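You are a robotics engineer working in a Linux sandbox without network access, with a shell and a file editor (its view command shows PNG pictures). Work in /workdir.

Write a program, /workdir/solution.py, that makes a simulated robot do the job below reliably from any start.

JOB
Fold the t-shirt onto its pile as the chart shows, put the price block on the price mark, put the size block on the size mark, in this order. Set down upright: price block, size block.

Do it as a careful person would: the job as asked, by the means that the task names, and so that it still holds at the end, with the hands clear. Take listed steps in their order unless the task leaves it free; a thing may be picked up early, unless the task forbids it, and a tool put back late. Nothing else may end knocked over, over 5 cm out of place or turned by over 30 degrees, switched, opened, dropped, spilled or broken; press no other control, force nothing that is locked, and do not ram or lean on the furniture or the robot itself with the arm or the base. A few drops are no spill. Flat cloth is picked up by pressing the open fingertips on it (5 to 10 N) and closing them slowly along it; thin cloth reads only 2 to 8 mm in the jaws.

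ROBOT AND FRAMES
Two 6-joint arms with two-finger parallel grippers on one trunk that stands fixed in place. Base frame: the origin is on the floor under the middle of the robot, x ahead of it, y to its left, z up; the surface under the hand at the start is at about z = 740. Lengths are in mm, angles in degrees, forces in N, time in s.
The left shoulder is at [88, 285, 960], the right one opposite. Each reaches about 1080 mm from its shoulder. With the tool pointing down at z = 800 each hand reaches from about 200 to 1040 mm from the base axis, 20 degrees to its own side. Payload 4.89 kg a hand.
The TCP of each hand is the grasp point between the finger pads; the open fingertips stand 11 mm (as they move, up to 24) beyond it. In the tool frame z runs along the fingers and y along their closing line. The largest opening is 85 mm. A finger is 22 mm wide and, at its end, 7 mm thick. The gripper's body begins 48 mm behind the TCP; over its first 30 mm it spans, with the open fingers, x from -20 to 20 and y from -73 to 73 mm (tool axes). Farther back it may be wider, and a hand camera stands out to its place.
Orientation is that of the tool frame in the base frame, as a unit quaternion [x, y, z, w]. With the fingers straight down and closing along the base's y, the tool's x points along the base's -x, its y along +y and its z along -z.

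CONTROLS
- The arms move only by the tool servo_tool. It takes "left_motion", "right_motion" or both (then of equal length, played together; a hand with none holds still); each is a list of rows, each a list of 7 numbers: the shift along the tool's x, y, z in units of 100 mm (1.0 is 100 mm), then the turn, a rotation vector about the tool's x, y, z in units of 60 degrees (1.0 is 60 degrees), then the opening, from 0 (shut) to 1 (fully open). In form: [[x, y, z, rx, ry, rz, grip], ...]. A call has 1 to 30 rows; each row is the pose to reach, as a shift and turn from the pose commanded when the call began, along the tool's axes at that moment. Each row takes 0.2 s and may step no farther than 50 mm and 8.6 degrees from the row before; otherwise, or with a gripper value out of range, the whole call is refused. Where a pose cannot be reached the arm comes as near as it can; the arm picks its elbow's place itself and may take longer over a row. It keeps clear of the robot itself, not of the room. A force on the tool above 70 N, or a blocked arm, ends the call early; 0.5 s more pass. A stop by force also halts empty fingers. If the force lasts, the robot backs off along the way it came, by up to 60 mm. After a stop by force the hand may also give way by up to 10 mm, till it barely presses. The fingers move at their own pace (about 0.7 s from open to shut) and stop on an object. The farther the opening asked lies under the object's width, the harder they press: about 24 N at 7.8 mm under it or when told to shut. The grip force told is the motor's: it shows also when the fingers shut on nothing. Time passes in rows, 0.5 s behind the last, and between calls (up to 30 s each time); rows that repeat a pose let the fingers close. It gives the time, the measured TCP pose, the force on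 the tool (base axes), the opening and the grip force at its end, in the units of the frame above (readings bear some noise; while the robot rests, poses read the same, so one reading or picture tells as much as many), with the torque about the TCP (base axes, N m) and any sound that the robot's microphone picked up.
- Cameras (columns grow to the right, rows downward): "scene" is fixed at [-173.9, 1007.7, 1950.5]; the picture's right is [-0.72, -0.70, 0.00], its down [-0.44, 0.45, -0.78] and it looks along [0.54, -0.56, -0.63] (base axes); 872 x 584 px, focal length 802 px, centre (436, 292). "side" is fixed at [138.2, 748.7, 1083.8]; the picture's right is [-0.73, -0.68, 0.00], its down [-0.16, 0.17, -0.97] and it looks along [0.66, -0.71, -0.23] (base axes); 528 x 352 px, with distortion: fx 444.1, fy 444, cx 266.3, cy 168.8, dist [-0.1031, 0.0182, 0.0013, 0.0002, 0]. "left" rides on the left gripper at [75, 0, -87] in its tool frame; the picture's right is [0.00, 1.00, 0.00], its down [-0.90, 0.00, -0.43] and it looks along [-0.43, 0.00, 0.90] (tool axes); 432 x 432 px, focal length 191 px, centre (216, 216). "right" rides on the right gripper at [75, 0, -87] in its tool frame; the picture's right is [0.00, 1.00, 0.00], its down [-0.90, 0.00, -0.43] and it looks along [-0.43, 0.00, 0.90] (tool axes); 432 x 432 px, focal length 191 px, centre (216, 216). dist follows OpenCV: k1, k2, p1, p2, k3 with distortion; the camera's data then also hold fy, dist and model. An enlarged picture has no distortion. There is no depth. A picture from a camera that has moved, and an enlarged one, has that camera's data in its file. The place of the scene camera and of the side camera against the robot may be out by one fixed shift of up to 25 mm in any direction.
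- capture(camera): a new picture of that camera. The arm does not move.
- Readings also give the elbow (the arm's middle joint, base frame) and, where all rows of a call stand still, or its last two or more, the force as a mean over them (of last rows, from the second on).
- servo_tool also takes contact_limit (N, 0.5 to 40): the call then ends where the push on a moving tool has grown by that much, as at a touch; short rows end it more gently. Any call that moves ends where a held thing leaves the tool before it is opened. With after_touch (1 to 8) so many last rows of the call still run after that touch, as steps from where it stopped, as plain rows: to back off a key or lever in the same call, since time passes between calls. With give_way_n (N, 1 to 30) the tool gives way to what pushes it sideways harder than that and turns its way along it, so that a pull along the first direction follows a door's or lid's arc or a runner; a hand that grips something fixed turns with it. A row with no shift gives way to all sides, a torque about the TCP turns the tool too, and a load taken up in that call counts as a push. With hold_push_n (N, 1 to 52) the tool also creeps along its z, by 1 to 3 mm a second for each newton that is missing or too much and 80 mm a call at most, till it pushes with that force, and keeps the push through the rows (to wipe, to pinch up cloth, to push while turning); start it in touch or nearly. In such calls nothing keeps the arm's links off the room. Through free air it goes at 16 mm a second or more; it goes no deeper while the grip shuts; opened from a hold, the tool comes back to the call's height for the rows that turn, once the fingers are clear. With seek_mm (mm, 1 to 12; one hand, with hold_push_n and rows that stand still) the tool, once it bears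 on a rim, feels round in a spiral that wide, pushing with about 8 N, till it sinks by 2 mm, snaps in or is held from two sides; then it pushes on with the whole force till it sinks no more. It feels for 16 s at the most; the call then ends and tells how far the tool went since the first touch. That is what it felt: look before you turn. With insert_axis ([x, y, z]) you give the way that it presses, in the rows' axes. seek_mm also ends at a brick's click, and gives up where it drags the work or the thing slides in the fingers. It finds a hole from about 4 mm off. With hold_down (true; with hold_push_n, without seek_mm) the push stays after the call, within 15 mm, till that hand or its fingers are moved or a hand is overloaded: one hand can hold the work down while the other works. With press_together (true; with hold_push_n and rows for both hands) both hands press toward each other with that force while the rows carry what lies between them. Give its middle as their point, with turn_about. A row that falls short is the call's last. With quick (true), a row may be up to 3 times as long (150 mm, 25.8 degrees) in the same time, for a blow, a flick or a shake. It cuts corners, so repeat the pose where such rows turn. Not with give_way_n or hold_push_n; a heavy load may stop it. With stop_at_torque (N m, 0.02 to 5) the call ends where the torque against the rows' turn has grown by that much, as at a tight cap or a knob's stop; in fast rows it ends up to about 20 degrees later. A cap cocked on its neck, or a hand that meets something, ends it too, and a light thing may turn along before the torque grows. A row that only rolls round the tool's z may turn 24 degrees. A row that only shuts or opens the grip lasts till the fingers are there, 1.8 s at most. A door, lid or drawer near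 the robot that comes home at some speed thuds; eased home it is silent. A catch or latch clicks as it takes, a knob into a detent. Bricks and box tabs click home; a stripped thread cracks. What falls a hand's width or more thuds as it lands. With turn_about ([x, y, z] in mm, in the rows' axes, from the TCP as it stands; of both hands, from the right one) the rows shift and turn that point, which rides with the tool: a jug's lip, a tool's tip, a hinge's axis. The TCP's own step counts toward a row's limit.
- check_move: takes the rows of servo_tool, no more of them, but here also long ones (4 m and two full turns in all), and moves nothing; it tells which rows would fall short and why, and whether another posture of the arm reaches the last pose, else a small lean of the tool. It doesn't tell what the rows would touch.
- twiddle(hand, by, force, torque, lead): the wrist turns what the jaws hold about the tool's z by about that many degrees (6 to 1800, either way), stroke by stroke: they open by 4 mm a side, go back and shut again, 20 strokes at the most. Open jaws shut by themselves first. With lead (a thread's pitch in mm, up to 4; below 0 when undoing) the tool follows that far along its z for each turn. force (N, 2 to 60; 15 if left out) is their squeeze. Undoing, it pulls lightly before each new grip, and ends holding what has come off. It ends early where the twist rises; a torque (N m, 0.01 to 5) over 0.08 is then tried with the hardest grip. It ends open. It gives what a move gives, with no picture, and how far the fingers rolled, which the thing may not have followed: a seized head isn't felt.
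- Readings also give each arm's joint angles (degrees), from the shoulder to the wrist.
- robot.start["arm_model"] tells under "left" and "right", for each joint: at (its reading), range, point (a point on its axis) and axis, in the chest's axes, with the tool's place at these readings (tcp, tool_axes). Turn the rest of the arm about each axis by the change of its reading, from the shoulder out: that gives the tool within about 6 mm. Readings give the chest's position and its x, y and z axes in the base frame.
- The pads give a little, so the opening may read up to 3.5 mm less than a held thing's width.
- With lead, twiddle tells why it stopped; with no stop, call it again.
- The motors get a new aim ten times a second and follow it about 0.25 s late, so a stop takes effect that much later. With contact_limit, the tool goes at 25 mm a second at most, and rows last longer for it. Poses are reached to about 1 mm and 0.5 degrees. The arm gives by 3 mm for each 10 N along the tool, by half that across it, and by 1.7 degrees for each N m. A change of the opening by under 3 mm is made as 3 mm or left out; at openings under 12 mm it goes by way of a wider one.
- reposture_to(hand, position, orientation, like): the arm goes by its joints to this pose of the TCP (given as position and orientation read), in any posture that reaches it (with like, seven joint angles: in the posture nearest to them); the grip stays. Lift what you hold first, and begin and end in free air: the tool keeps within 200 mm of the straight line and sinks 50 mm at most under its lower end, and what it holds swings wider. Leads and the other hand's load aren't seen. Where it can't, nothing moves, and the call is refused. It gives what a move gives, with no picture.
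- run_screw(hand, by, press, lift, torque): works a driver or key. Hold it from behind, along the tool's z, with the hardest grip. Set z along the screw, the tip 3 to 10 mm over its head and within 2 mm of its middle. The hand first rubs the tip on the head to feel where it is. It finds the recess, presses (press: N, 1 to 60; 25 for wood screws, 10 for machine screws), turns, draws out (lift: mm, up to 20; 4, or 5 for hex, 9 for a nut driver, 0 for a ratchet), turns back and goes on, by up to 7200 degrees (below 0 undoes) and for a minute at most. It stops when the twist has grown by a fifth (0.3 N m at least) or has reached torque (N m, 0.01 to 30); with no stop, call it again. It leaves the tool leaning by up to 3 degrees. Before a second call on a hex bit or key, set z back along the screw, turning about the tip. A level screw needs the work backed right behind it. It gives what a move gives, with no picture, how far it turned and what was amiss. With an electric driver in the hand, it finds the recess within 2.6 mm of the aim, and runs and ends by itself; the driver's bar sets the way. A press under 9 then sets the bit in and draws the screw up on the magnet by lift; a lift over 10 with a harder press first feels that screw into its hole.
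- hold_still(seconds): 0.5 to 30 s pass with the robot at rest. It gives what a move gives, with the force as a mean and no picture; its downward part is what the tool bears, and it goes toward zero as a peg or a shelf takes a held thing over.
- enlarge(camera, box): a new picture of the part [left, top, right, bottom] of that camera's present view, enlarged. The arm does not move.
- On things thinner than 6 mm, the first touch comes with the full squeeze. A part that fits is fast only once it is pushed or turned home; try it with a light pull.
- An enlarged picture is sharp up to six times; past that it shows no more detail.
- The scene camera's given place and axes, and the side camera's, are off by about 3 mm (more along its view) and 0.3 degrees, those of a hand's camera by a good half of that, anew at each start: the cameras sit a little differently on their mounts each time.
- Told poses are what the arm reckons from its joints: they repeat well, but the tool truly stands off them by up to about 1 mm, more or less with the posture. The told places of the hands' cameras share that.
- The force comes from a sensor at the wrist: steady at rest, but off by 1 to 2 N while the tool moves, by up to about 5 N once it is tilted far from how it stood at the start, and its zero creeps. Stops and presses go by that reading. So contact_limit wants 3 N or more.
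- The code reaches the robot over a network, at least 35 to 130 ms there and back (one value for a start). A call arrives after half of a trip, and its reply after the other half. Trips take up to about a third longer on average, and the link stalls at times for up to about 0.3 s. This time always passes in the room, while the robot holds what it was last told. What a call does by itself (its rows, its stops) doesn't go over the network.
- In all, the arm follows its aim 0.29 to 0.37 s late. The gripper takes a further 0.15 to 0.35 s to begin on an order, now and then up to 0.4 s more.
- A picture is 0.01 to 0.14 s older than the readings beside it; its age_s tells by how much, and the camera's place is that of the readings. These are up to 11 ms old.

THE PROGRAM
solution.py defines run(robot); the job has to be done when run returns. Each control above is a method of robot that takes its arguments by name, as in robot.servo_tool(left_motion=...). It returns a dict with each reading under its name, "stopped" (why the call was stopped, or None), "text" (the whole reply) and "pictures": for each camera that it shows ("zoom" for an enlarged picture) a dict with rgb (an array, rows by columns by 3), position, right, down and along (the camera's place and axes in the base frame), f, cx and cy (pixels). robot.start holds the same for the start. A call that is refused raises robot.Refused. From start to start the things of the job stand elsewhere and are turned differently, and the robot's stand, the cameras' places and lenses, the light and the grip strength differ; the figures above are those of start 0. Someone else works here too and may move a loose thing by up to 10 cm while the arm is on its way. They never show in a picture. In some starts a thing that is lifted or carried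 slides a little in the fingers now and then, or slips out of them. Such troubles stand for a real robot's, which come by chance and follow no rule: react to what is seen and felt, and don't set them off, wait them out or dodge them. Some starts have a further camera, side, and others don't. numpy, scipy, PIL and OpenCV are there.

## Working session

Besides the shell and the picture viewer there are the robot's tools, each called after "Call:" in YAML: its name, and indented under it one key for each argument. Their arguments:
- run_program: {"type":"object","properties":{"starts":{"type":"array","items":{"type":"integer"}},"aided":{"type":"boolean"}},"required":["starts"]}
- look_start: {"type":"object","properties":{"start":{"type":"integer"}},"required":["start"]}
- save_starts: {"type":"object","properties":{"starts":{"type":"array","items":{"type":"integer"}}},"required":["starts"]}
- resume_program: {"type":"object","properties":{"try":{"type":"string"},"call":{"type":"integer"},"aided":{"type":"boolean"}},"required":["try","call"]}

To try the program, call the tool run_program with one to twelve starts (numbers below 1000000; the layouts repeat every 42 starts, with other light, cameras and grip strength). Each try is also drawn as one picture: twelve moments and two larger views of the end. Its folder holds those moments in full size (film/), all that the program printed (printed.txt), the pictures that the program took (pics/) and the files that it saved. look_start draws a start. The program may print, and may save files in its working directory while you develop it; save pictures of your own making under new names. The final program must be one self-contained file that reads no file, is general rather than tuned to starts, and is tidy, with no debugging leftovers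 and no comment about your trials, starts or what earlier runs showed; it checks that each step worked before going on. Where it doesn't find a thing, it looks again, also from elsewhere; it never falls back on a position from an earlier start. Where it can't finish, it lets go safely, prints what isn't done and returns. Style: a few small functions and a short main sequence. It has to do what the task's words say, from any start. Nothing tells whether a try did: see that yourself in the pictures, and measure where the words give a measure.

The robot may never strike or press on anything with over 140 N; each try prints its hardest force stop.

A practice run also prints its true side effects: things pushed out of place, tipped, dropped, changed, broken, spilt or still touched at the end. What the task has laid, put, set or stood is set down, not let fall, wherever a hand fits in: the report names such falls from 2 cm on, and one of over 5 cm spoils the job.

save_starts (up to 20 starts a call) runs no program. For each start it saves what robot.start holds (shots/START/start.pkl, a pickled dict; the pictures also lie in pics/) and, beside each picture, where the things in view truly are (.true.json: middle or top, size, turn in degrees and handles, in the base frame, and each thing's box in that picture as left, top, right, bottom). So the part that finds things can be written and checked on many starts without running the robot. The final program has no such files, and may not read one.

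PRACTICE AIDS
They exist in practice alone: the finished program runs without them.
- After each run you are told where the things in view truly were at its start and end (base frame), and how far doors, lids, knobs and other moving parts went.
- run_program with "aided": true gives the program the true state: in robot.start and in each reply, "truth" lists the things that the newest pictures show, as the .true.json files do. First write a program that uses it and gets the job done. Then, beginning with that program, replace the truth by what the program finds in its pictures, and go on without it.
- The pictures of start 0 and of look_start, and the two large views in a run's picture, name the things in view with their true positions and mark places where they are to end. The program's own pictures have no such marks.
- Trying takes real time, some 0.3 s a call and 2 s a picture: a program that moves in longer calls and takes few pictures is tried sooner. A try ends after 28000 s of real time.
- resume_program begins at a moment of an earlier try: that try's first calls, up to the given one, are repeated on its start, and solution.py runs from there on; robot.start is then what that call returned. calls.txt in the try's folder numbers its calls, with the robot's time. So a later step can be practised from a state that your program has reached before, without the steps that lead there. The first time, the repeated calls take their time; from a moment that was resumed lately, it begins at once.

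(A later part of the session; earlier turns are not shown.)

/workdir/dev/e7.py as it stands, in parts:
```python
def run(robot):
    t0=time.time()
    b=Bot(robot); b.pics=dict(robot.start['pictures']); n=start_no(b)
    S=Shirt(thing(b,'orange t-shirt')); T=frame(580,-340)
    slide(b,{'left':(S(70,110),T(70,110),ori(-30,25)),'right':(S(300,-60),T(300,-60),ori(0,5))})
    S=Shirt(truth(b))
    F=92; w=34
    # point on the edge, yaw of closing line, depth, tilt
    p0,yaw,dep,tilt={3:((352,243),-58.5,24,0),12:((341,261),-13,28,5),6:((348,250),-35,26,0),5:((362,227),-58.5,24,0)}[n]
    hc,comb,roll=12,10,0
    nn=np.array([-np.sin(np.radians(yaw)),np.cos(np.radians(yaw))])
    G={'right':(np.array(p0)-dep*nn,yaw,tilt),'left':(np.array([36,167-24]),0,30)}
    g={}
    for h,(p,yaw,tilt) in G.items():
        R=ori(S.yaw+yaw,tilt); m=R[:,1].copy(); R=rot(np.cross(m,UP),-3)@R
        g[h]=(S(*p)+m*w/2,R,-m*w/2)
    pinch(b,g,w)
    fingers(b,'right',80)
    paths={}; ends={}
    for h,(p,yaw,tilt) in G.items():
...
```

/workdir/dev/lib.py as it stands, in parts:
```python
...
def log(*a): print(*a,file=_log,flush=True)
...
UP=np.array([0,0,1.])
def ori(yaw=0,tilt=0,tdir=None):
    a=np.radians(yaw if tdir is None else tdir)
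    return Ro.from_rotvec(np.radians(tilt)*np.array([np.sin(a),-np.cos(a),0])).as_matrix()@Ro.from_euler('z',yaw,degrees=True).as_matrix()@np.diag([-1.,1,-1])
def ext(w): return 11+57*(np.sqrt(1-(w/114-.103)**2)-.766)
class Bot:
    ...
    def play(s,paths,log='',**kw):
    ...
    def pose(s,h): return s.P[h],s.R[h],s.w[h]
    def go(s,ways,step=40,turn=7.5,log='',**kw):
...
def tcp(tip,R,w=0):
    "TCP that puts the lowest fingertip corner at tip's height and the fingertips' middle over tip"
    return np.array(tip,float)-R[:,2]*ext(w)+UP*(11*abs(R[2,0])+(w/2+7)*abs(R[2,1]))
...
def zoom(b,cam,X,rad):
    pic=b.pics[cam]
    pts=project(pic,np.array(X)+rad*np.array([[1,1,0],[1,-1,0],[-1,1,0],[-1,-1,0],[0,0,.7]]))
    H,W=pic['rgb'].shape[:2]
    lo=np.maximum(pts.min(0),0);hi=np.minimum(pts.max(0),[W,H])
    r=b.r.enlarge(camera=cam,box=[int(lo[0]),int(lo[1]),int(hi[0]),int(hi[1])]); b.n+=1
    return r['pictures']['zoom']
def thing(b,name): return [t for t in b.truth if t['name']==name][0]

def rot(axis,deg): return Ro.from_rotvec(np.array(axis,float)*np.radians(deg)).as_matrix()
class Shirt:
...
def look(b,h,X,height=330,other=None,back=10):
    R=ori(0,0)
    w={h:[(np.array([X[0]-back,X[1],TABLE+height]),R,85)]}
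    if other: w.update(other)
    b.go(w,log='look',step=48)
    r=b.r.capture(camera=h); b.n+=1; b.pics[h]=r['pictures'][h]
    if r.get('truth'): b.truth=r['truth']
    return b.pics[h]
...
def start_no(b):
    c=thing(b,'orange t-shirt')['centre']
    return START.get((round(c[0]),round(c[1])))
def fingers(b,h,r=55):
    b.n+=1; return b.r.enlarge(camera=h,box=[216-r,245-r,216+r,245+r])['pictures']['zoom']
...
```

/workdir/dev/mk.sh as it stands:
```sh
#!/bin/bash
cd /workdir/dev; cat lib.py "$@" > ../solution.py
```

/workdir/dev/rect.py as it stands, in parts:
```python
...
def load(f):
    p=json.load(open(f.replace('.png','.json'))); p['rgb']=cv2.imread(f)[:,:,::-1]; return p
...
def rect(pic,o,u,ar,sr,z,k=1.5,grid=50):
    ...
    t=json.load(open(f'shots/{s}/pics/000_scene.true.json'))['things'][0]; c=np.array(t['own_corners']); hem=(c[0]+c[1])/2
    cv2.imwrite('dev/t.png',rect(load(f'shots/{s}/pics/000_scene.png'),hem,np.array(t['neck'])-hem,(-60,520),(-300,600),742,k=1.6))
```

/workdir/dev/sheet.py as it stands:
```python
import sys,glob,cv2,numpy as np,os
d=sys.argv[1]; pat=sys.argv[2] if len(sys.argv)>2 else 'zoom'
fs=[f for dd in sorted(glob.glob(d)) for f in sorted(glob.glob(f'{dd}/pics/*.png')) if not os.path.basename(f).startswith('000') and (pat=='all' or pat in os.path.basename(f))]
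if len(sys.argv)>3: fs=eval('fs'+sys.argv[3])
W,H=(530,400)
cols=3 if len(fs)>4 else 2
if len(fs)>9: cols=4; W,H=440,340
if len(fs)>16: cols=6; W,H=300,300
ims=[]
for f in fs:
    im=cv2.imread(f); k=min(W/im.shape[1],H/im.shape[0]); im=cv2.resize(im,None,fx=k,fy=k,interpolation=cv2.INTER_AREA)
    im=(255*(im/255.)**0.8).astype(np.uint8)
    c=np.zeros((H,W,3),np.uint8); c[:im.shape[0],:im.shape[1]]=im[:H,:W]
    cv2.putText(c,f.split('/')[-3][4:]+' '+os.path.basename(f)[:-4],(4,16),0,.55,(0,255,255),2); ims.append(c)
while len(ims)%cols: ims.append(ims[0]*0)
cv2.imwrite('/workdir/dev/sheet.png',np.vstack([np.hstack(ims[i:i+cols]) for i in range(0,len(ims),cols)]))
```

View /workdir/start0/pics/000_scene.png

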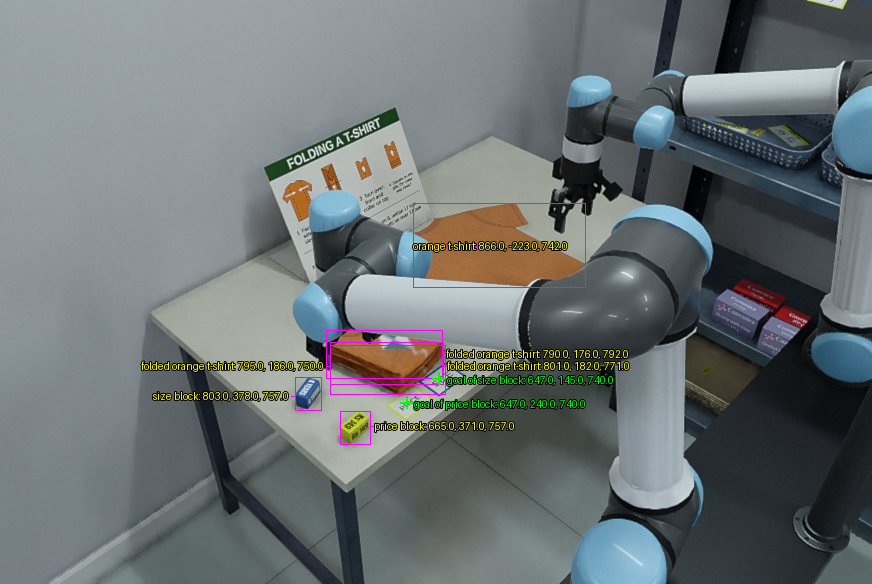

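```bash
cd /workdir/dev; sed -i "s/'left':(np.array(\[36,167-24\]),0,30)/'left':(np.array([36,167-24]),0,38)/" e7.py; sed 's/S=Shirt(truth(b))/S=T/' e7.py > /tmp/e7f.py; ./mk.sh /tmp/e7f.py; python fake.py 3 12 5 6; ./mk.sh e7.py
```

```text
start 3 time 22 calls 16
call 5: short {'right': 141, 'right grip': 'low', 'right w3': 'low'} clear (-81, 'w2', 'elbow', 9) q [ 45.  55.  83. 169. 114.  40.] [12. 90.  2. 80. 91. 71.]
call 6: short {'right': 100, 'right w3': 'low', 'right grip': 'low'} clear (-81, 'w3', 'elbow', 0) q [ 45.  55.  83. 169. 114.  40.] [12. 90.  2. 80. 91. 71.]
call 7: short {'right': 84, 'right grip': 'low'} clear (-88, 'w3', 'elbow', 1) q [ 46.  57.  80. 167. 115.  41.] [12. 80. 13. 90. 91. 70.]
call 8: short {} clear (-48, 'w3', 'elbow', 0) q [ 46.  56.  80. 166. 115.  41.] [12. 80. 12. 89. 91. 70.]
call 10: short {} clear (-2, 'w3', 'elbow', 0) q [ 52.  66.  57. 148. 119.  45.] [ -7.  62.  49. 111.  90. -65.]
call 12: short {} clear (-11, 'w3', 'upper', 6) q [ 53.  65.  49. 138. 120.  47.] [ -8.  64.  37. 100.  90. -66.]
call 13: short {} clear (6, 'w3', 'upper', 0) q [ 10.  10. 108. 118.  90.  10.] [-4. 33. 58. 91. 90. -4.]
start 12 time 22 calls 16
call 5: short {} clear (-54, 'w3', 'elbow', 6) q [ 45.  55.  83. 169. 114.  40.] [ 14.  76.  23. 102.  95.  27.]
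call 6: short {} clear (-8, 'w3', 'elbow', 0) q [ 45.  55.  83. 169. 114.  40.] [ 14.  76.  23. 102.  95.  27.]
call 7: short {} clear (-5, 'w3', 'elbow', 0) q [ 46.  57.  80. 167. 115.  41.] [ 13.  73.  29. 105.  95.  26.]
call 8: short {} clear (8, 'w3', 'elbow', 0) q [ 46.  56.  80. 166. 115.  41.] [ 13.  72.  29. 105.  95.  26.]
start 5 time 22 calls 16
call 5: short {'right': 162, 'right grip': 'low', 'right w3': 'low'} clear (-74, 'w2', 'elbow', 9) q [ 45.  55.  83. 169. 114.  40.] [11. 91.  2. 78. 91. 70.]
call 6: short {'right': 124, 'right w3': 'low', 'right grip': 'low'} clear (-74, 'w2', 'elbow', 0) q [ 45.  55.  83. 169. 114.  40.] [11. 91.  2. 79. 91. 70.]
call 7: short {'right': 110, 'right w3': 'low', 'right grip': 'low'} clear (-83, 'w3', 'elbow', 2) q [ 46.  57.  80. 167. 115.  41.] [11. 84.  5. 86. 91. 69.]
call 8: short {} clear (-73, 'w3', 'elbow', 0) q [ 46.  56.  80. 166. 115.  41.] [11. 84.  4. 85. 91. 69.]
call 10: short {} clear (-15, 'w3', 'elbow', 0) q [ 52.  66.  57. 148. 119.  45.] [ -6.  64.  45. 109.  90. -64.]
call 12: short {} clear (-26, 'w3', 'upper', 6) q [ 53.  65.  49. 138. 120.  47.] [ -6.  66.  31.  98.  90. -65.]
call 13: short {} clear (-8, 'w3', 'upper', 0) q [ 10.  10. 108. 118.  90.  10.] [-4. 33. 58. 91. 90. -4.]
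start 6 time 22 calls 16
call 5: short {'right': 118} clear (-86, 'w3', 'elbow', 8) q [ 45.  55.  83. 169. 114.  40.] [13. 89.  2. 82. 92. 48.]
call 6: short {'right': 72} clear (-86, 'w3', 'elbow', 0) q [ 45.  55.  83. 169. 114.  40.] [13. 89.  2. 82. 92. 48.]
call 7: short {'right': 56} clear (-88, 'w3', 'elbow', 0) q [ 46.  57.  80. 167. 115.  41.] [12. 79. 14. 92. 92. 47.]
call 8: short {} clear (-42, 'w3', 'elbow', 0) q [ 46.  56.  80. 166. 115.  41.] [12. 79. 14. 91. 92. 47.]
call 10: short {} clear (-4, 'w3', 'elbow', 0) q [ 52.  66.  57. 148. 119.  45.] [ -7.  62.  48. 111.  90. -42.]
call 12: short {} clear (-2, 'w3', 'upper', 6) q [ 53.  65.  49. 138. 120.  47.] [ -8.  62.  40. 102.  90. -43.]
call 13: short {} clear (14, 'w3', 'upper', 0) q [ 10.  10. 108. 118.  90.  10.] [-4. 33. 58. 91. 90. -4.]
```

```bash
cd /workdir; cat dev/e6.py; python -c "
import json
t=json.load(open('shots/3/pics/000_scene.true.json'))
for x in t['things']: print(x)
print({k:v for k,v in t.items() if k!='things'})
"; cat runs/010_start3/log.txt | cut -c1-200; ls runs/010_start3
```

```text
def pinch(b,g,w,force=8):
    "g: hand -> (point, R, shift while closing)"
    b.go({h:[(tcp(X+UP*70,R,w),R,w),(tcp(X+UP*4,R,w),R,w)] for h,(X,R,d) in g.items()},log='over',step=48)
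    b.play({h:[b.pose(h)]*4 for h in g},hold_push_n=force,log='press')
    b.play({h:[(b.P[h]+g[h][2]*k,b.R[h],x) for k,x in ((.15,w*.75),(.4,w*.5),(.7,0),(1,0),(1,0),(1,0))] for h in g},hold_push_n=force,log='pinch')
    b.play({h:[(b.P[h]+UP*9,b.R[h],0)] for h in g},log='lift')
def run(robot):
    t0=time.time()
    b=Bot(robot); b.pics=dict(robot.start['pictures']); n=start_no(b)
    S=Shirt(thing(b,'orange t-shirt'))
    F=92; w=34
    # along cuff from the upper corner, depth, release height, comb length, roll
    c,dep,hc,comb,roll={3:(35,24,11,30,-15),12:(35,24,11,0,25),6:(22,24,16,30,0),5:(50,24,11,10,-30)}[n]
    e=np.array([-.856,-.517]); nn=np.array([-.517,.856])
    G={'right':(np.array([341,261])+c*e-dep*nn,31,25),'left':(np.array([20,167-dep]),0,38)}
    g={}
    for h,(p,yaw,tilt) in G.items():
        R=ori(S.yaw+yaw,tilt); m=R[:,1].copy(); R=rot(np.cross(m,UP),-3)@R
        g[h]=(S(*p)+m*w/2,R,-m*w/2)
    pinch(b,g,w)
    paths={}; ends={}
    for h,(p,yaw,tilt) in G.items():
        r=p[1]-F; paths[h]=[]
        for t in np.linspace(0,1,17)[1:]:
            Rt=ori(S.yaw+yaw*(1-2*t),tilt); Rt=rot(np.cross(Rt[:,1],UP),roll*t)@Rt
            X=S(p[0],F+r*np.cos(t*np.pi),6+(hc-6)*t+.8*r*np.sin(t*np.pi))
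            paths[h].append((tcp(X,Rt),Rt,0))
        ends[h]=X,Rt,-ori(S.yaw-yaw)[:,1]
    b.play(paths,log='arc')
    fingers(b,'right',80);fingers(b,'left',80)
    paths={}
    for h,(X,Rt,d) in ends.items():
        paths[h]=[(tcp(X+d*k,Rt,24),Rt,24) for k in [0,4,10,12]+list(range(20,comb+13,8))]+[(tcp(X+d*(comb+20)+UP*k,Rt,24),Rt,24) for k in (15,60)]
    b.play(paths,log='comb')
    peek(b,'left',S(170,20),-25,rad=170,dist=400,tilt=30,other={'right':[((600,-650,1000),ori(0),85)]})
    look(b,'right',S(220,0),other={'left':[((550,200,950),ori(0),85)]})
    zoom(b,'right',S(200,0),200)
    t=thing(b,'orange t-shirt'); log('wall',round(time.time()-t0), t['top_z'],[p[2] for p in t['own_corners']])
{'name': 'orange t-shirt', 'centre': [835.0, -262.0, 742.0], 'corners': [[608.0, -434.0, 742.0], [956.0, -512.0, 743.0], [944.0, -7.0, 743.0], [600.0, -101.0, 742.0]], 'top_z': 748.0, 'own_corners': [[608.0, -434.0, 742.0], [600.0, -101.0, 742.0], [944.0, -7.0, 743.0], [956.0, -512.0, 743.0]], 'lies_open': 1.0, 'neck': [1038.0, -257.0, 742.0], 'box': [273, 175, 516, 313]}
{'name': 'price block', 'centre': [794.0, 312.0, 757.0], 'size': [55.0, 28.0, 34.0], 'yaw': 150.0, 'tilt': 0, 'foot_top_z': [740.0, 774.0], 'box': [295, 455, 344, 509]}
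{'name': 'price mark', 'top': [647.0, 190.0, 740.0], 'size': [84.0, 62.0], 'yaw': -90.0}
{'name': 'size block', 'centre': [657.0, 362.0, 757.0], 'size': [55.0, 28.0, 34.0], 'yaw': 30.0, 'tilt': 0, 'foot_top_z': [740.0, 774.0], 'box': [396, 508, 450, 560]}
{'name': 'size mark', 'top': [647.0, 95.0, 740.0], 'size': [84.0, 62.0], 'yaw': -90.0}
{'name': 'folded orange t-shirt', 'centre': [827.0, 129.0, 792.0], 'size': [189.0, 229.0, 21.0], 'yaw': -86.0, 'tilt': 0, 'foot_top_z': [782.0, 802.0], 'box': [246, 312, 417, 407]}
{'name': 'folded orange t-shirt', 'centre': [840.0, 131.0, 771.0], 'size': [189.0, 229.0, 21.0], 'yaw': -85.0, 'tilt': 0, 'foot_top_z': [758.0, 783.0], 'box': [245, 340, 406, 416]}
{'name': 'folded orange t-shirt', 'centre': [834.0, 134.0, 750.0], 'size': [189.0, 229.0, 21.0], 'yaw': -88.0, 'tilt': 0, 'foot_top_z': [738.0, 762.0], 'box': [250, 349, 418, 432]}
{'time_s': 0.0}
[1] over t=3.0 r [903.6, -27.3, 770.5] err [-0.4  0.1 -0.4] F [-0.7, -0.1, -0.7] w 34.4 f 0.1  real 3.5
[1] over t=3.0 l [605.9, -106.5, 770.8] err [ 0.1 -0.   0.5] F [-1.4, 1.7, 0.1] w 33.7 f 0.1  real 3.5
[2] press t=4.5 r [906.5, -25.3, 766.6] err [ 2.5  2.1 -4.3] F [-4.6, -2.6, 7.4] w 34.8 f 1.2  real 8.9
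[2] press t=4.5 l [608.6, -106.0, 766.7] err [ 2.8  0.5 -3.6] F [-1.9, 1.3, 0.8] w 33.7 f 0.1  real 8.9
[3] pinch t=6.4 r [916.5, -38.1, 767.0] err [0.9 1.6 0.4] F [-2.5, 1.4, 6.7] w 1.9 f 35.4  real 16.6
[3] pinch t=6.4 l [610.1, -123.5, 766.6] err [ 1.1 -0.5 -0.1] F [-2.6, 3.2, 7.0] w 1.9 f 35.6  real 16.6
[4] lift t=7.4 r [916.4, -39.1, 770.9] err [-0.1 -1.  -5.1] F [-0.7, -0.4, -0.9] w 1.9 f 35.8  real 10.0
[4] lift t=7.4 l [611.1, -123.3, 773.9] err [ 1.   0.2 -1.7] F [-2.0, 1.2, -0.2] w 1.9 f 36.4  real 10.0
[5] arc t=11.3 r [921.9, -288.6, 777.9] err [-0.3 -0.5 -0.4] F [-2.6, -0.5, 0.1] w 1.5 f 35.9  real 29.1
[5] arc t=11.3 l [607.9, -221.8, 776.7] err [-0.2 -0.3 -0.9] F [-1.8, 1.5, 0.6] w 1.9 f 36.3  real 29.1
[8] comb t=14.1 r [896.4, -332.0, 840.8] err [-1.1 -0.4 -0.6] F [-2.4, -0.4, 0.0] w 23.7 f 0.0  real 14.6
[8] comb t=14.1 l [608.7, -272.0, 839.2] err [-0.6 -0.5 -1.5] F [-1.8, 0.3, -0.3] w 24.1 f 0.1  real 14.6
[9] peek t=16.9 l [606.0, -164.5, 971.4] err [ 1.   0.3 -0.1] F [-1.9, 0.7, -0.2] w 85.1 f 0.0  real 7.2
[9] peek t=16.9 r [596.9, -649.3, 998.3] err [-3.1  0.7 -1.7] F [-0.3, -0.1, -0.3] w 85.1 f 0.0  real 7.2
[11] look t=19.7 r [814.8, -261.8, 1068.0] err [ 0.9  0.4 -2. ] F [-0.3, -0.1, -0.3] w 85.1 f 0.0  real 2.3
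[11] look t=19.7 l [550.5, 200.3, 950.2] err [0.5 0.3 0.2] F [-0.3, -0.1, -0.2] w 85.1 f 0.0  real 2.3
wall 97 778.0 [742.0, 752.0, 755.0, 742.0]
calls.txt
film
film.png
log.txt
pics
printed.txt
solution.py
```

View /workdir/dev/ov0.png

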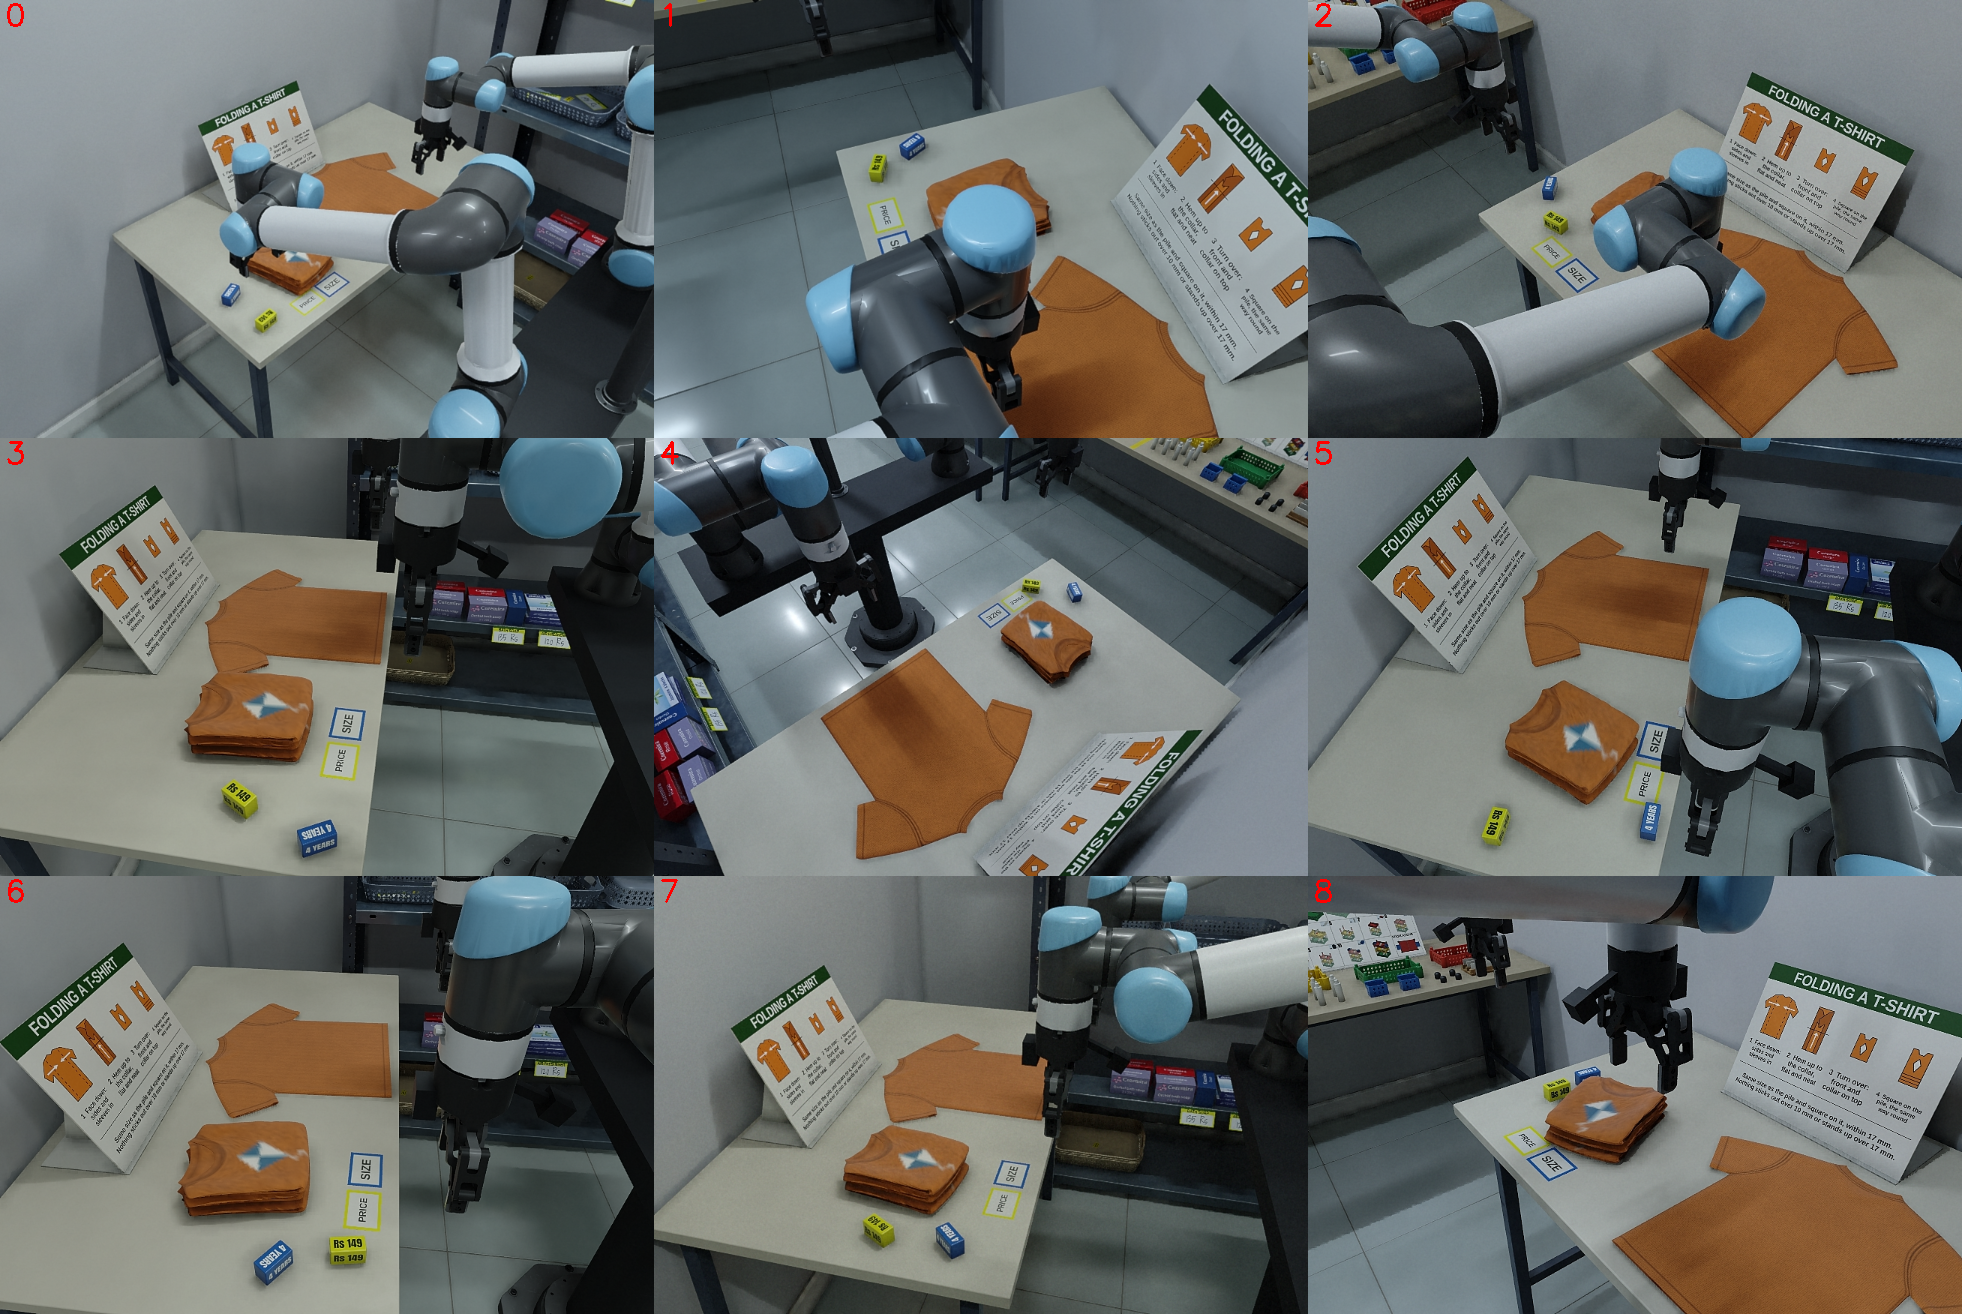

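```bash
cd /workdir; sed -n '/^def run/,$p' runs/008_start5/solution.py;  sed -n '/^def pinch/,/^def run/p' runs/008_start5/solution.py; cut -c1-170 runs/008_start5/log.txt; python dev/sheet.py 'runs/008*' zoom
```

```text
def run(robot):
    t0=time.time()
    b=Bot(robot); b.pics=dict(robot.start['pictures']); n=start_no(b)
    S=Shirt(thing(b,'orange t-shirt'))
    F=92
    # sleeve a, sleeve outer pad s, hem outer pad s, opening, comb height, comb roll
    a_s,so,ho,w,hc,roll={3:(340,250,160,24,8,0),12:(340,262,170,30,8,0),6:(315,236,160,24,6,-15),5:(325,254,170,26,6,-15)}[n]
    Rr=ori(S.yaw,28); Rl=ori(S.yaw,38)
    G={'right':(a_s,so-w,Rr),'left':(16,ho-w,Rl)}
    pinch(b,{h:(S(a,s+w/2),R,-S.v*w/2) for h,(a,s,R) in G.items()},w)
    zoom(b,'right',S(a_s,so),90) if 0 else None
    paths={}
    for h,(a,s,R) in G.items():
        r=s-F; paths[h]=[]
        for t in np.linspace(0,1,17)[1:]:
            Rt=rot(S.u,roll*t)@R
            paths[h].append((tcp(S(a,F+r*np.cos(t*np.pi),6+(hc-4)*t+.8*r*np.sin(t*np.pi)),Rt),Rt,0))
    b.play(paths,log='arc')
    zoom(b,'side',S(180,50),200)
    paths={}
    for h,(a,s,R) in G.items():
        Rt=b.R[h]; e=2*F-s
        paths[h]=[(tcp(S(a,e-k,hc),Rt,20),Rt,20) for k in (0,4,10,14,20,28,36,44,52,60,68)]+[(tcp(S(a,e-75,hc+60),Rt,20),Rt,20)]
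    b.play(paths,log='comb')
    zoom(b,'side',S(180,50),200)
    peek(b,'left',S(200,40),-70,rad=170,dist=330,other={'right':[((650,-500,1000),ori(0),85)]})
    look(b,'right',S(220,0),other={'left':[((550,200,950),ori(0),85)]})
    zoom(b,'right',S(200,0),230)
    log('wall',time.time()-t0, thing(b,'orange t-shirt'))
def pinch(b,g,w,force=7):
    "g: hand -> (point, R, shift while closing)"
    b.go({h:[(tcp(X+UP*70,R,w),R,w),(tcp(X+UP*5,R,w),R,w)] for h,(X,R,d) in g.items()},log='over',step=48)
    b.play({h:[b.pose(h)]*5 for h in g},hold_push_n=force,log='press')
    steps=[x for x in (w-6,w-12,w-18,w-24) if x>=12]+[0,0,0,0]
    b.play({h:[(b.P[h]+g[h][2]*(1-x/w),b.R[h],x) for x in steps] for h in g},hold_push_n=force,log='pinch')
    b.play({h:[(b.P[h]+UP*8,b.R[h],0)] for h in g},log='lift')
def run(robot):
[1] over t=3.6 r [931.7, -40.9, 771.0] err [-0.1  0.4 -0.3] F [-1.8, 0.1, -1.7] w 25.7 f 0.1  real 5.2
[1] over t=3.6 l [621.3, -133.6, 770.8] err [-0.3 -0.1  0.2] F [-2.2, 0.1, -0.3] w 25.7 f 0.0  real 5.2
[2] press t=5.4 r [936.8, -40.2, 766.4] err [ 5.   1.1 -4.9] F [-3.5, 0.9, 6.0] w 26.1 f 0.7  real 9.0
[2] press t=5.4 l [624.1, -133.3, 767.7] err [ 2.5  0.2 -2.9] F [-3.4, 0.4, 1.6] w 25.7 f 0.2  real 9.0
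[3] pinch t=7.4 r [936.9, -52.0, 766.9] err [-0.2  1.2  0.5] F [-2.7, 1.9, 6.8] w 3.6 f 8.2  real 22.6
[3] pinch t=7.4 l [626.9, -146.1, 767.4] err [ 2.5  0.2 -0.3] F [-3.6, 1.0, 4.6] w 2.0 f 30.0  real 22.6
[4] lift t=8.4 r [936.9, -53.1, 768.8] err [ 0.  -1.1 -6.1] F [-1.5, 0.8, -1.4] w 2.3 f 5.0  real 8.3
[4] lift t=8.4 l [627.0, -145.7, 772.0] err [ 0.1  0.4 -3.4] F [-2.8, 0.3, -0.8] w 2.0 f 29.9  real 8.3
[5] arc t=12.4 r [940.5, -321.7, 775.6] err [ 1.4 -1.   0.3] F [-1.4, 0.8, -1.2] w 2.3 f 4.0  real 35.4
[5] arc t=12.4 l [623.9, -246.3, 775.2] err [-0.6 -0.7  0.6] F [-3.2, -0.1, -0.8] w 2.0 f 30.1  real 35.4
[7] comb t=16.0 r [940.6, -395.6, 835.3] err [-0.5  0.2 -0.7] F [-1.4, 1.2, -1.3] w 20.5 f 0.0  real 22.5
[7] comb t=16.0 l [625.9, -321.1, 834.7] err [-0.5 -0.6 -0.7] F [-2.8, -0.1, -1.0] w 20.1 f 0.1  real 22.5
[9] peek t=19.1 l [789.0, -152.0, 950.4] err [-0.1 -1.1  0.1] F [-1.4, -0.7, -1.2] w 84.8 f 0.1  real 2.6
[9] peek t=19.1 r [649.1, -499.6, 998.4] err [-0.9  0.4 -1.6] F [0.4, 0.5, -0.6] w 84.8 f 0.0  real 2.6
[11] look t=22.2 r [834.4, -283.8, 1068.5] err [-0.   0.9 -1.5] F [-0.1, 0.1, -0.2] w 84.8 f 0.0  real 3.0
[11] look t=22.2 l [550.4, 199.2, 951.3] err [ 0.4 -0.8  1.3] F [0.5, -0.2, -0.3] w 85.1 f 0.1  real 3.0
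wall 115.05410432815552 {'name': 'orange t-shirt', 'centre': [854.0, -358.0, 744.0], 'corners': [[963.0, -575.0, 741.0], [1055.0, -249.0, 750.0], [626.0, -236.0, 754.0], 
```

View /workdir/dev/sheet.png

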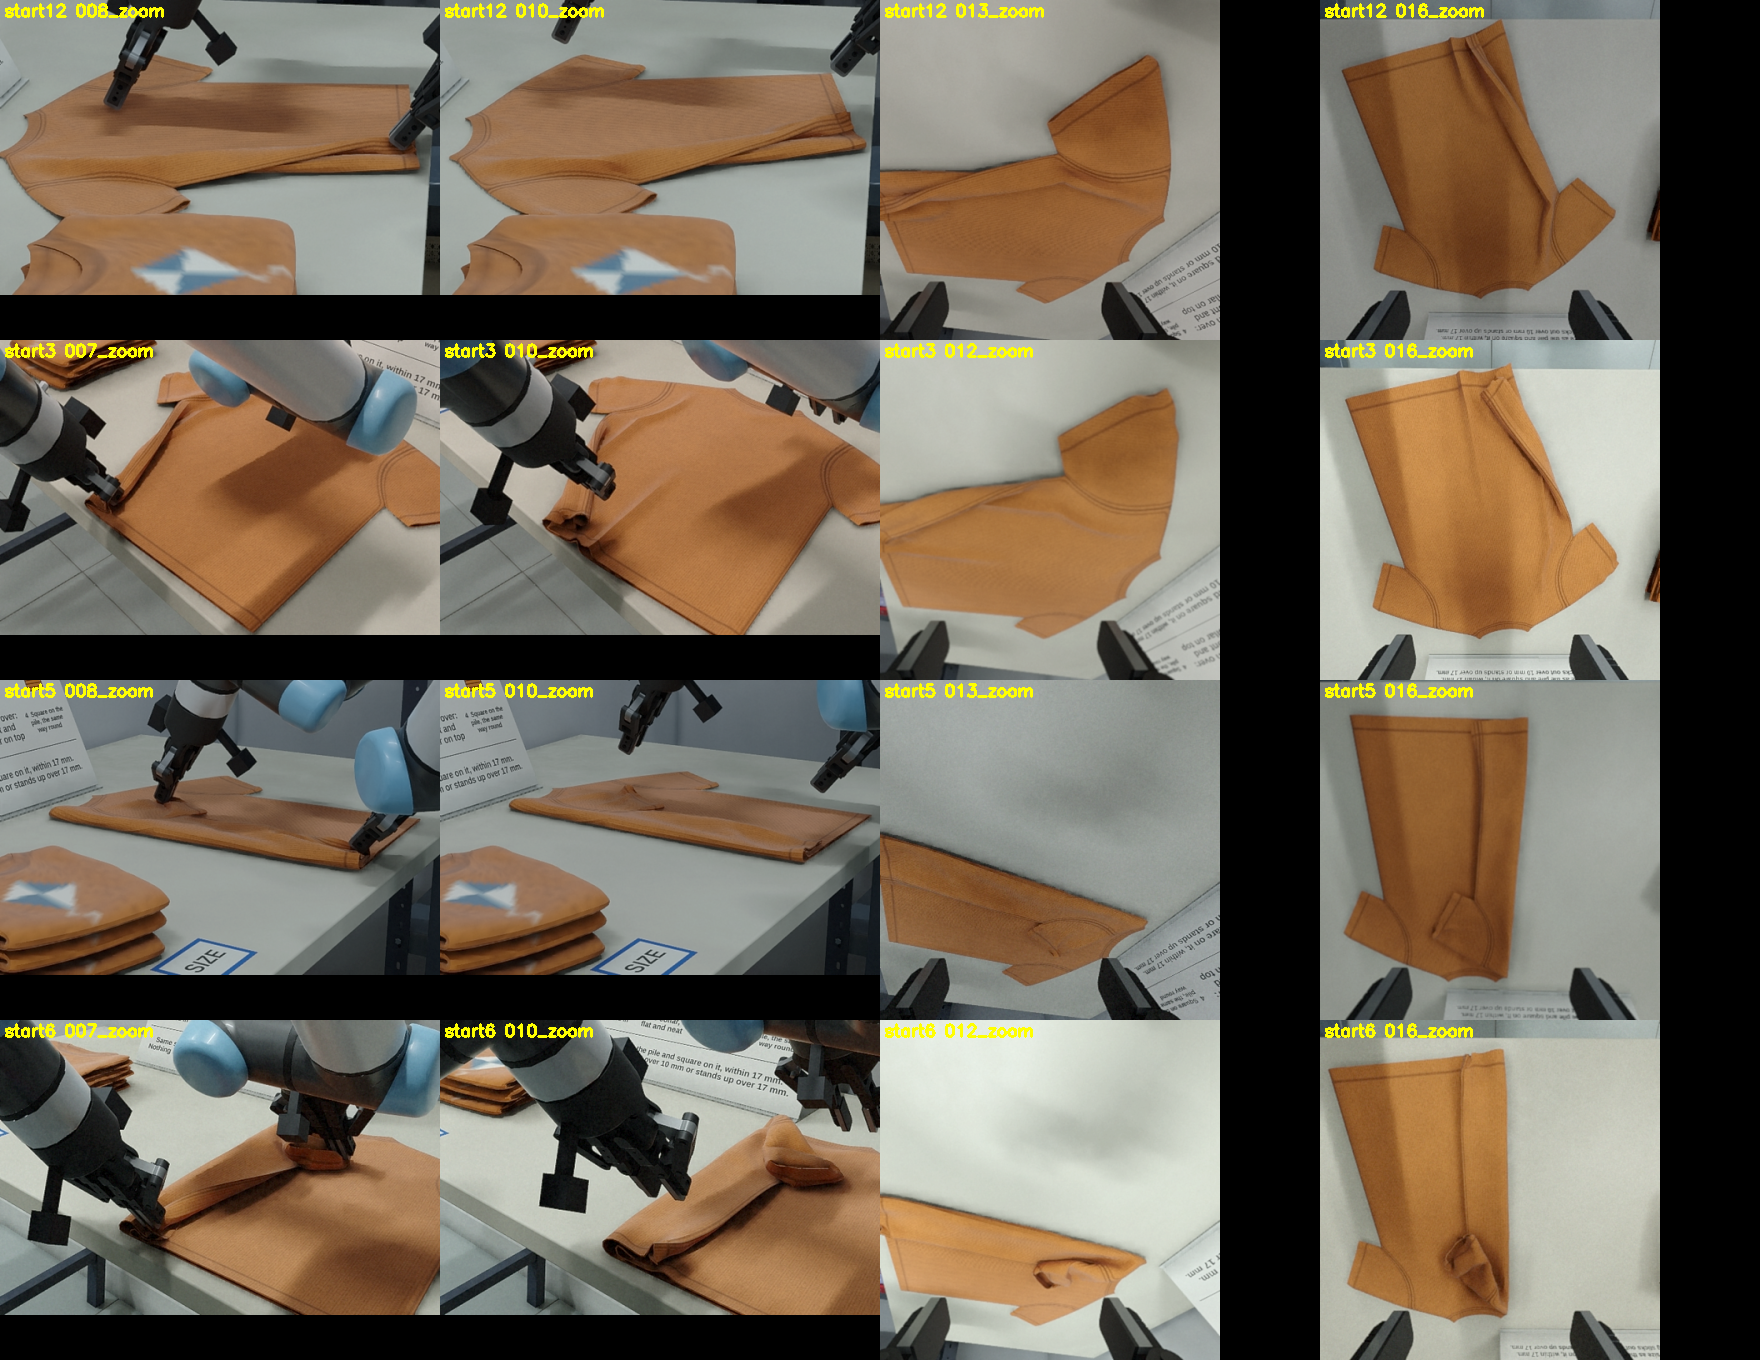

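```bash
cd /workdir/dev; cat >> lib.py <<'EOF'
def toe(X,R,w=0):
    "TCP that puts the lowest corner of the fingertips' edge on X"
    k=np.clip(R[2,0]/np.sin(np.radians(8)),-1,1)
    return np.array(X,float)-R[:,2]*ext(w)+R[:,0]*11*k+UP*((w/2+7)*abs(R[2,1])+11*(abs(R[2,0])-k*R[2,0]))
def epinch(b,g,w,force=8,ks=((.15,.75),(.4,.5),(.7,0),(1,0),(1,0),(1,0))):
    "g: hand -> (inner pad point, R, outward)"
    b.go({h:[(toe(X+m*w/2+UP*70,R,w),R,w),(toe(X+m*w/2+UP*2,R,w),R,w)] for h,(X,R,m) in g.items()},log='over',step=48)
    b.play({h:[b.pose(h)]*4 for h in g},hold_push_n=force,log='press')
    b.play({h:[(b.P[h]-g[h][2]*k*w/2,b.R[h],x*w) for k,x in ks] for h in g},hold_push_n=force,log='pinch')
    b.play({h:[(b.P[h]+UP*9,b.R[h],0)] for h in g},log='lift')
EOF
cat > e8.py <<'EOF'
def run(robot):
    t0=time.time()
    b=Bot(robot); b.pics=dict(robot.start['pictures']); n=start_no(b)
    S=Shirt(thing(b,'orange t-shirt'))
    F=92; w=38
    # point on the edge, yaw of closing line, depth, tilt
    p0,yaw,dep,tilt={3:((349,248),-35,28,28),12:((341,261),-13,32,22),6:((345,255),-25,30,25),5:((335,257),0,30,25)}[n]
    hc,comb,roll=12,10,0
    nn=np.array([-np.sin(np.radians(yaw)),np.cos(np.radians(yaw))])
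    G={'right':(np.array(p0)-dep*nn,yaw,tilt),'left':(np.array([12,167-26]),0,38)}
    g={}
    for h,(p,yaw,tilt) in G.items():
        R=ori(S.yaw+yaw,tilt); m=R[:,1].copy(); R=rot(np.cross(m,UP),-3)@R
        g[h]=(S(*p),R,m)
    epinch(b,g,w)
    fingers(b,'right',80)
    paths={}; ends={}
    for h,(p,yaw,tilt) in G.items():
        r=p[1]-F; paths[h]=[]
        for t in np.linspace(0,1,17)[1:]:
            Rt=ori(S.yaw+yaw*(1-2*t),tilt); Rt=rot(np.cross(Rt[:,1],UP),roll*t)@Rt
            X=S(p[0],F+r*np.cos(t*np.pi),6+(hc-6)*t+.8*r*np.sin(t*np.pi))
            paths[h].append((toe(X,Rt),Rt,0))
        ends[h]=X,Rt,-ori(S.yaw-yaw)[:,1]
    b.play(paths,log='arc')
    fingers(b,'right',120)
    paths={}
    for h,(X,Rt,d) in ends.items():
        paths[h]=[(toe(X+d*k,Rt,24),Rt,24) for k in [0,4,10,12]+list(range(20,comb+13,8))]+[(toe(X+d*(comb+20)+UP*k,Rt,24),Rt,24) for k in (15,60)]
    b.play(paths,log='comb')
    look(b,'right',S(220,0),other={'left':[((550,200,950),ori(0),85)]})
    zoom(b,'right',S(200,0),200); zoom(b,'right',S(340,0),100)
    t=thing(b,'orange t-shirt'); log('wall',round(time.time()-t0), t['top_z'],[p[2] for p in t['own_corners']])
EOF
./mk.sh e8.py; python fake.py 3 12 5 6; python -c "
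exec(open('lib.py').read())
R=ori(0,25); print(R, toe([0,0,0],R,0), tcp([0,0,0],R,0))"
```

```text
start 3 time 14 calls 12
call 1: short {'right': 45} clear (-44, 'w2', 'elbow', 9) q [ 41.  51.  94. 177. 113.  37.] [ 23.  90.   2. 105. 115.  52.]
call 2: short {'right': 19} clear (-44, 'w3', 'elbow', 0) q [ 41.  51.  94. 177. 113.  37.] [ 23.  90.   2. 105. 115.  52.]
call 3: short {} clear (-47, 'w3', 'elbow', 0) q [ 42.  52.  91. 174. 113.  38.] [ 22.  79.  23. 117. 114.  52.]
call 4: short {} clear (-19, 'w3', 'elbow', 0) q [ 42.  51.  91. 174. 113.  38.] [ 22.  79.  23. 116. 114.  52.]
call 6: short {} clear (14, 'w3', 'elbow', 0) q [ 48.  59.  72. 158. 118.  43.] [ -6.  58.  67. 147.  72. -39.]
start 12 time 15 calls 12
call 1: short {} clear (-22, 'w3', 'elbow', 10) q [ 43.  52.  91. 173. 115.  41.] [ 20.  76.  30. 123. 103.  27.]
call 2: short {} clear (4, 'w3', 'elbow', 0) q [ 43.  52.  91. 173. 115.  41.] [ 20.  76.  30. 123. 103.  27.]
call 3: short {} clear (6, 'w3', 'elbow', 0) q [ 44.  53.  88. 170. 115.  42.] [ 19.  73.  35. 127. 103.  26.]
call 4: short {} clear (17, 'w3', 'elbow', 0) q [ 44.  52.  88. 170. 115.  42.] [ 19.  72.  35. 126. 103.  26.]
start 5 time 15 calls 12
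call 1: short {} clear (0, 'w3', 'elbow', 11) q [ 41.  54.  88. 173. 113.  37.] [ 18.  75.  34. 132.  99.  14.]
call 2: short {} clear (19, 'w3', 'elbow', 0) q [ 41.  54.  88. 173. 113.  37.] [ 18.  75.  34. 132.  99.  14.]
call 3: short {} clear (20, 'w3', 'elbow', 0) q [ 42.  55.  85. 170. 113.  38.] [ 17.  73.  37. 134.  99.  13.]
call 4: short {} clear (24, 'w3', 'elbow', 0) q [ 42.  54.  85. 170. 113.  38.] [ 17.  72.  38. 133.  99.  13.]
start 6 time 15 calls 12
call 1: short {} clear (-33, 'w3', 'elbow', 10) q [ 42.  53.  90. 173. 114.  39.] [ 21.  78.  26. 120. 109.  40.]
call 2: short {} clear (-10, 'w3', 'elbow', 0) q [ 42.  53.  90. 173. 114.  39.] [ 21.  78.  26. 120. 109.  40.]
call 3: short {} clear (-6, 'w3', 'elbow', 0) q [ 44.  54.  87. 171. 115.  41.] [ 20.  74.  34. 125. 109.  39.]
call 4: short {} clear (11, 'w3', 'elbow', 0) q [ 44.  53.  87. 170. 115.  41.] [ 20.  73.  34. 124. 109.  39.]
[[-0.90630779  0.          0.42261826]
 [ 0.          1.          0.        ]
 [-0.42261826  0.         -0.90630779]] [-0.1881755   0.         26.43176108] [-10.15756116   0.          26.43176108]
```

```bash
cd /workdir; cat > dev/top.py <<'EOF'
import sys; sys.path.insert(0,'dev')
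from rect import *
import glob
ims=[]
for s in map(int,sys.argv[1:]):
    im=rect(load(f'shots/{s}/pics/000_scene.png'),(0,0),(1,0),(500,1450),(-1000,700),741,k=.36,grid=200)
    cv2.putText(im,str(s),(300,40),0,1,(0,0,255),2); ims.append(im)
cv2.imwrite('dev/t.png',np.vstack([np.hstack(ims[i:i+3]) for i in range(0,len(ims),3)]))
EOF
python dev/top.py 0 1 3 4 5 6 11 13 14 18 21 25; python - <<'EOF'
import json,glob
for s in range(26):
    T={}
    for f in glob.glob(f'/workdir/shots/{s}/pics/*.true.json'):
        for t in json.load(open(f))['things']: T[(t['name'],tuple(t.get('centre',t.get('top'))))]=t
    T=list(T.values())
    g=lambda n:[t for t in T if t['name']==n]
    sh=g('orange t-shirt')[0]; p=max(g('folded orange t-shirt'),key=lambda t:t['centre'][2]); 
    ch=[t for t in T if 'chart' in t['name']]
    c=sh['own_corners']
    print(s,'shirt',sh['centre'][:2],'hem',(c[0][0]+c[1][0])/2,'pile',p['centre'][:2],p['yaw']+90,'marks',[t['top'][:2] for t in g('price mark')],'chart',[(t['centre'][:2],t.get('yaw')) for t in ch],[(t['centre'][:2],t['yaw']) for t in g('price block')+g('size block')])
EOF
```

```text
0 shirt [866.0, -223.0] hem 634.5 pile [790.0, 176.0] 11.0 marks [[647.0, 240.0]] chart [] [([665.0, 371.0], 94.0), ([803.0, 378.0], 112.0)]
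1 shirt [849.0, -193.0] hem 618.0 pile [847.0, 211.0] 4.0 marks [[647.0, 290.0]] chart [] [([663.0, 409.0], 63.0), ([752.0, 449.0], -152.0)]
2 shirt [867.0, -300.0] hem 635.5 pile [878.0, 70.0] 1.0 marks [[647.0, 140.0]] chart [] [([702.0, 196.0], -77.0), ([765.0, 307.0], 42.0)]
3 shirt [835.0, -262.0] hem 604.0 pile [827.0, 129.0] 4.0 marks [[647.0, 190.0]] chart [] [([794.0, 312.0], 150.0), ([657.0, 362.0], 30.0)]
4 shirt [897.0, -301.0] hem 665.0 pile [880.0, 131.0] 4.0 marks [[697.0, 190.0]] chart [] [([694.0, 253.0], 39.0), ([800.0, 339.0], -26.0)]
5 shirt [856.0, -284.0] hem 624.5 pile [806.0, 144.0] -19.0 marks [[647.0, 190.0]] chart [] [([878.0, 340.0], 94.0), ([618.0, 264.0], -87.0)]
6 shirt [840.0, -281.0] hem 608.5 pile [860.0, 139.0] 10.0 marks [[647.0, 190.0]] chart [] [([666.0, 284.0], -170.0), ([775.0, 318.0], 53.0)]
7 shirt [850.0, -287.0] hem 618.5 pile [854.0, 158.0] -9.0 marks [[647.0, 190.0]] chart [] [([843.0, 335.0], -28.0), ([711.0, 329.0], -43.0)]
8 shirt [850.0, -299.0] hem 618.5 pile [801.0, 129.0] 26.0 marks [[647.0, 190.0]] chart [] [([784.0, 301.0], -2.0), ([871.0, 307.0], 172.0)]
9 shirt [848.0, -278.0] hem 616.5 pile [892.0, 118.0] 7.0 marks [[647.0, 190.0]] chart [] [([643.0, 261.0], -13.0), ([786.0, 299.0], -68.0)]
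10 shirt [841.0, -305.0] hem 610.0 pile [761.0, 161.0] -3.0 marks [[647.0, 190.0]] chart [] [([643.0, 336.0], 76.0), ([837.0, 351.0], 108.0)]
11 shirt [892.0, -188.0] hem 661.0 pile [807.0, 197.0] 7.0 marks [[697.0, 290.0]] chart [] [([897.0, 373.0], -3.0), ([724.0, 364.0], 131.0)]
12 shirt [840.0, -269.0] hem 609.0 pile [795.0, 112.0] 6.0 marks [[647.0, 190.0]] chart [] [([767.0, 283.0], -113.0), ([885.0, 335.0], -173.0)]Traceback (most recent call last):
  File "<stdin>", line 8, in <module>
ValueError: max() iterable argument is empty
```

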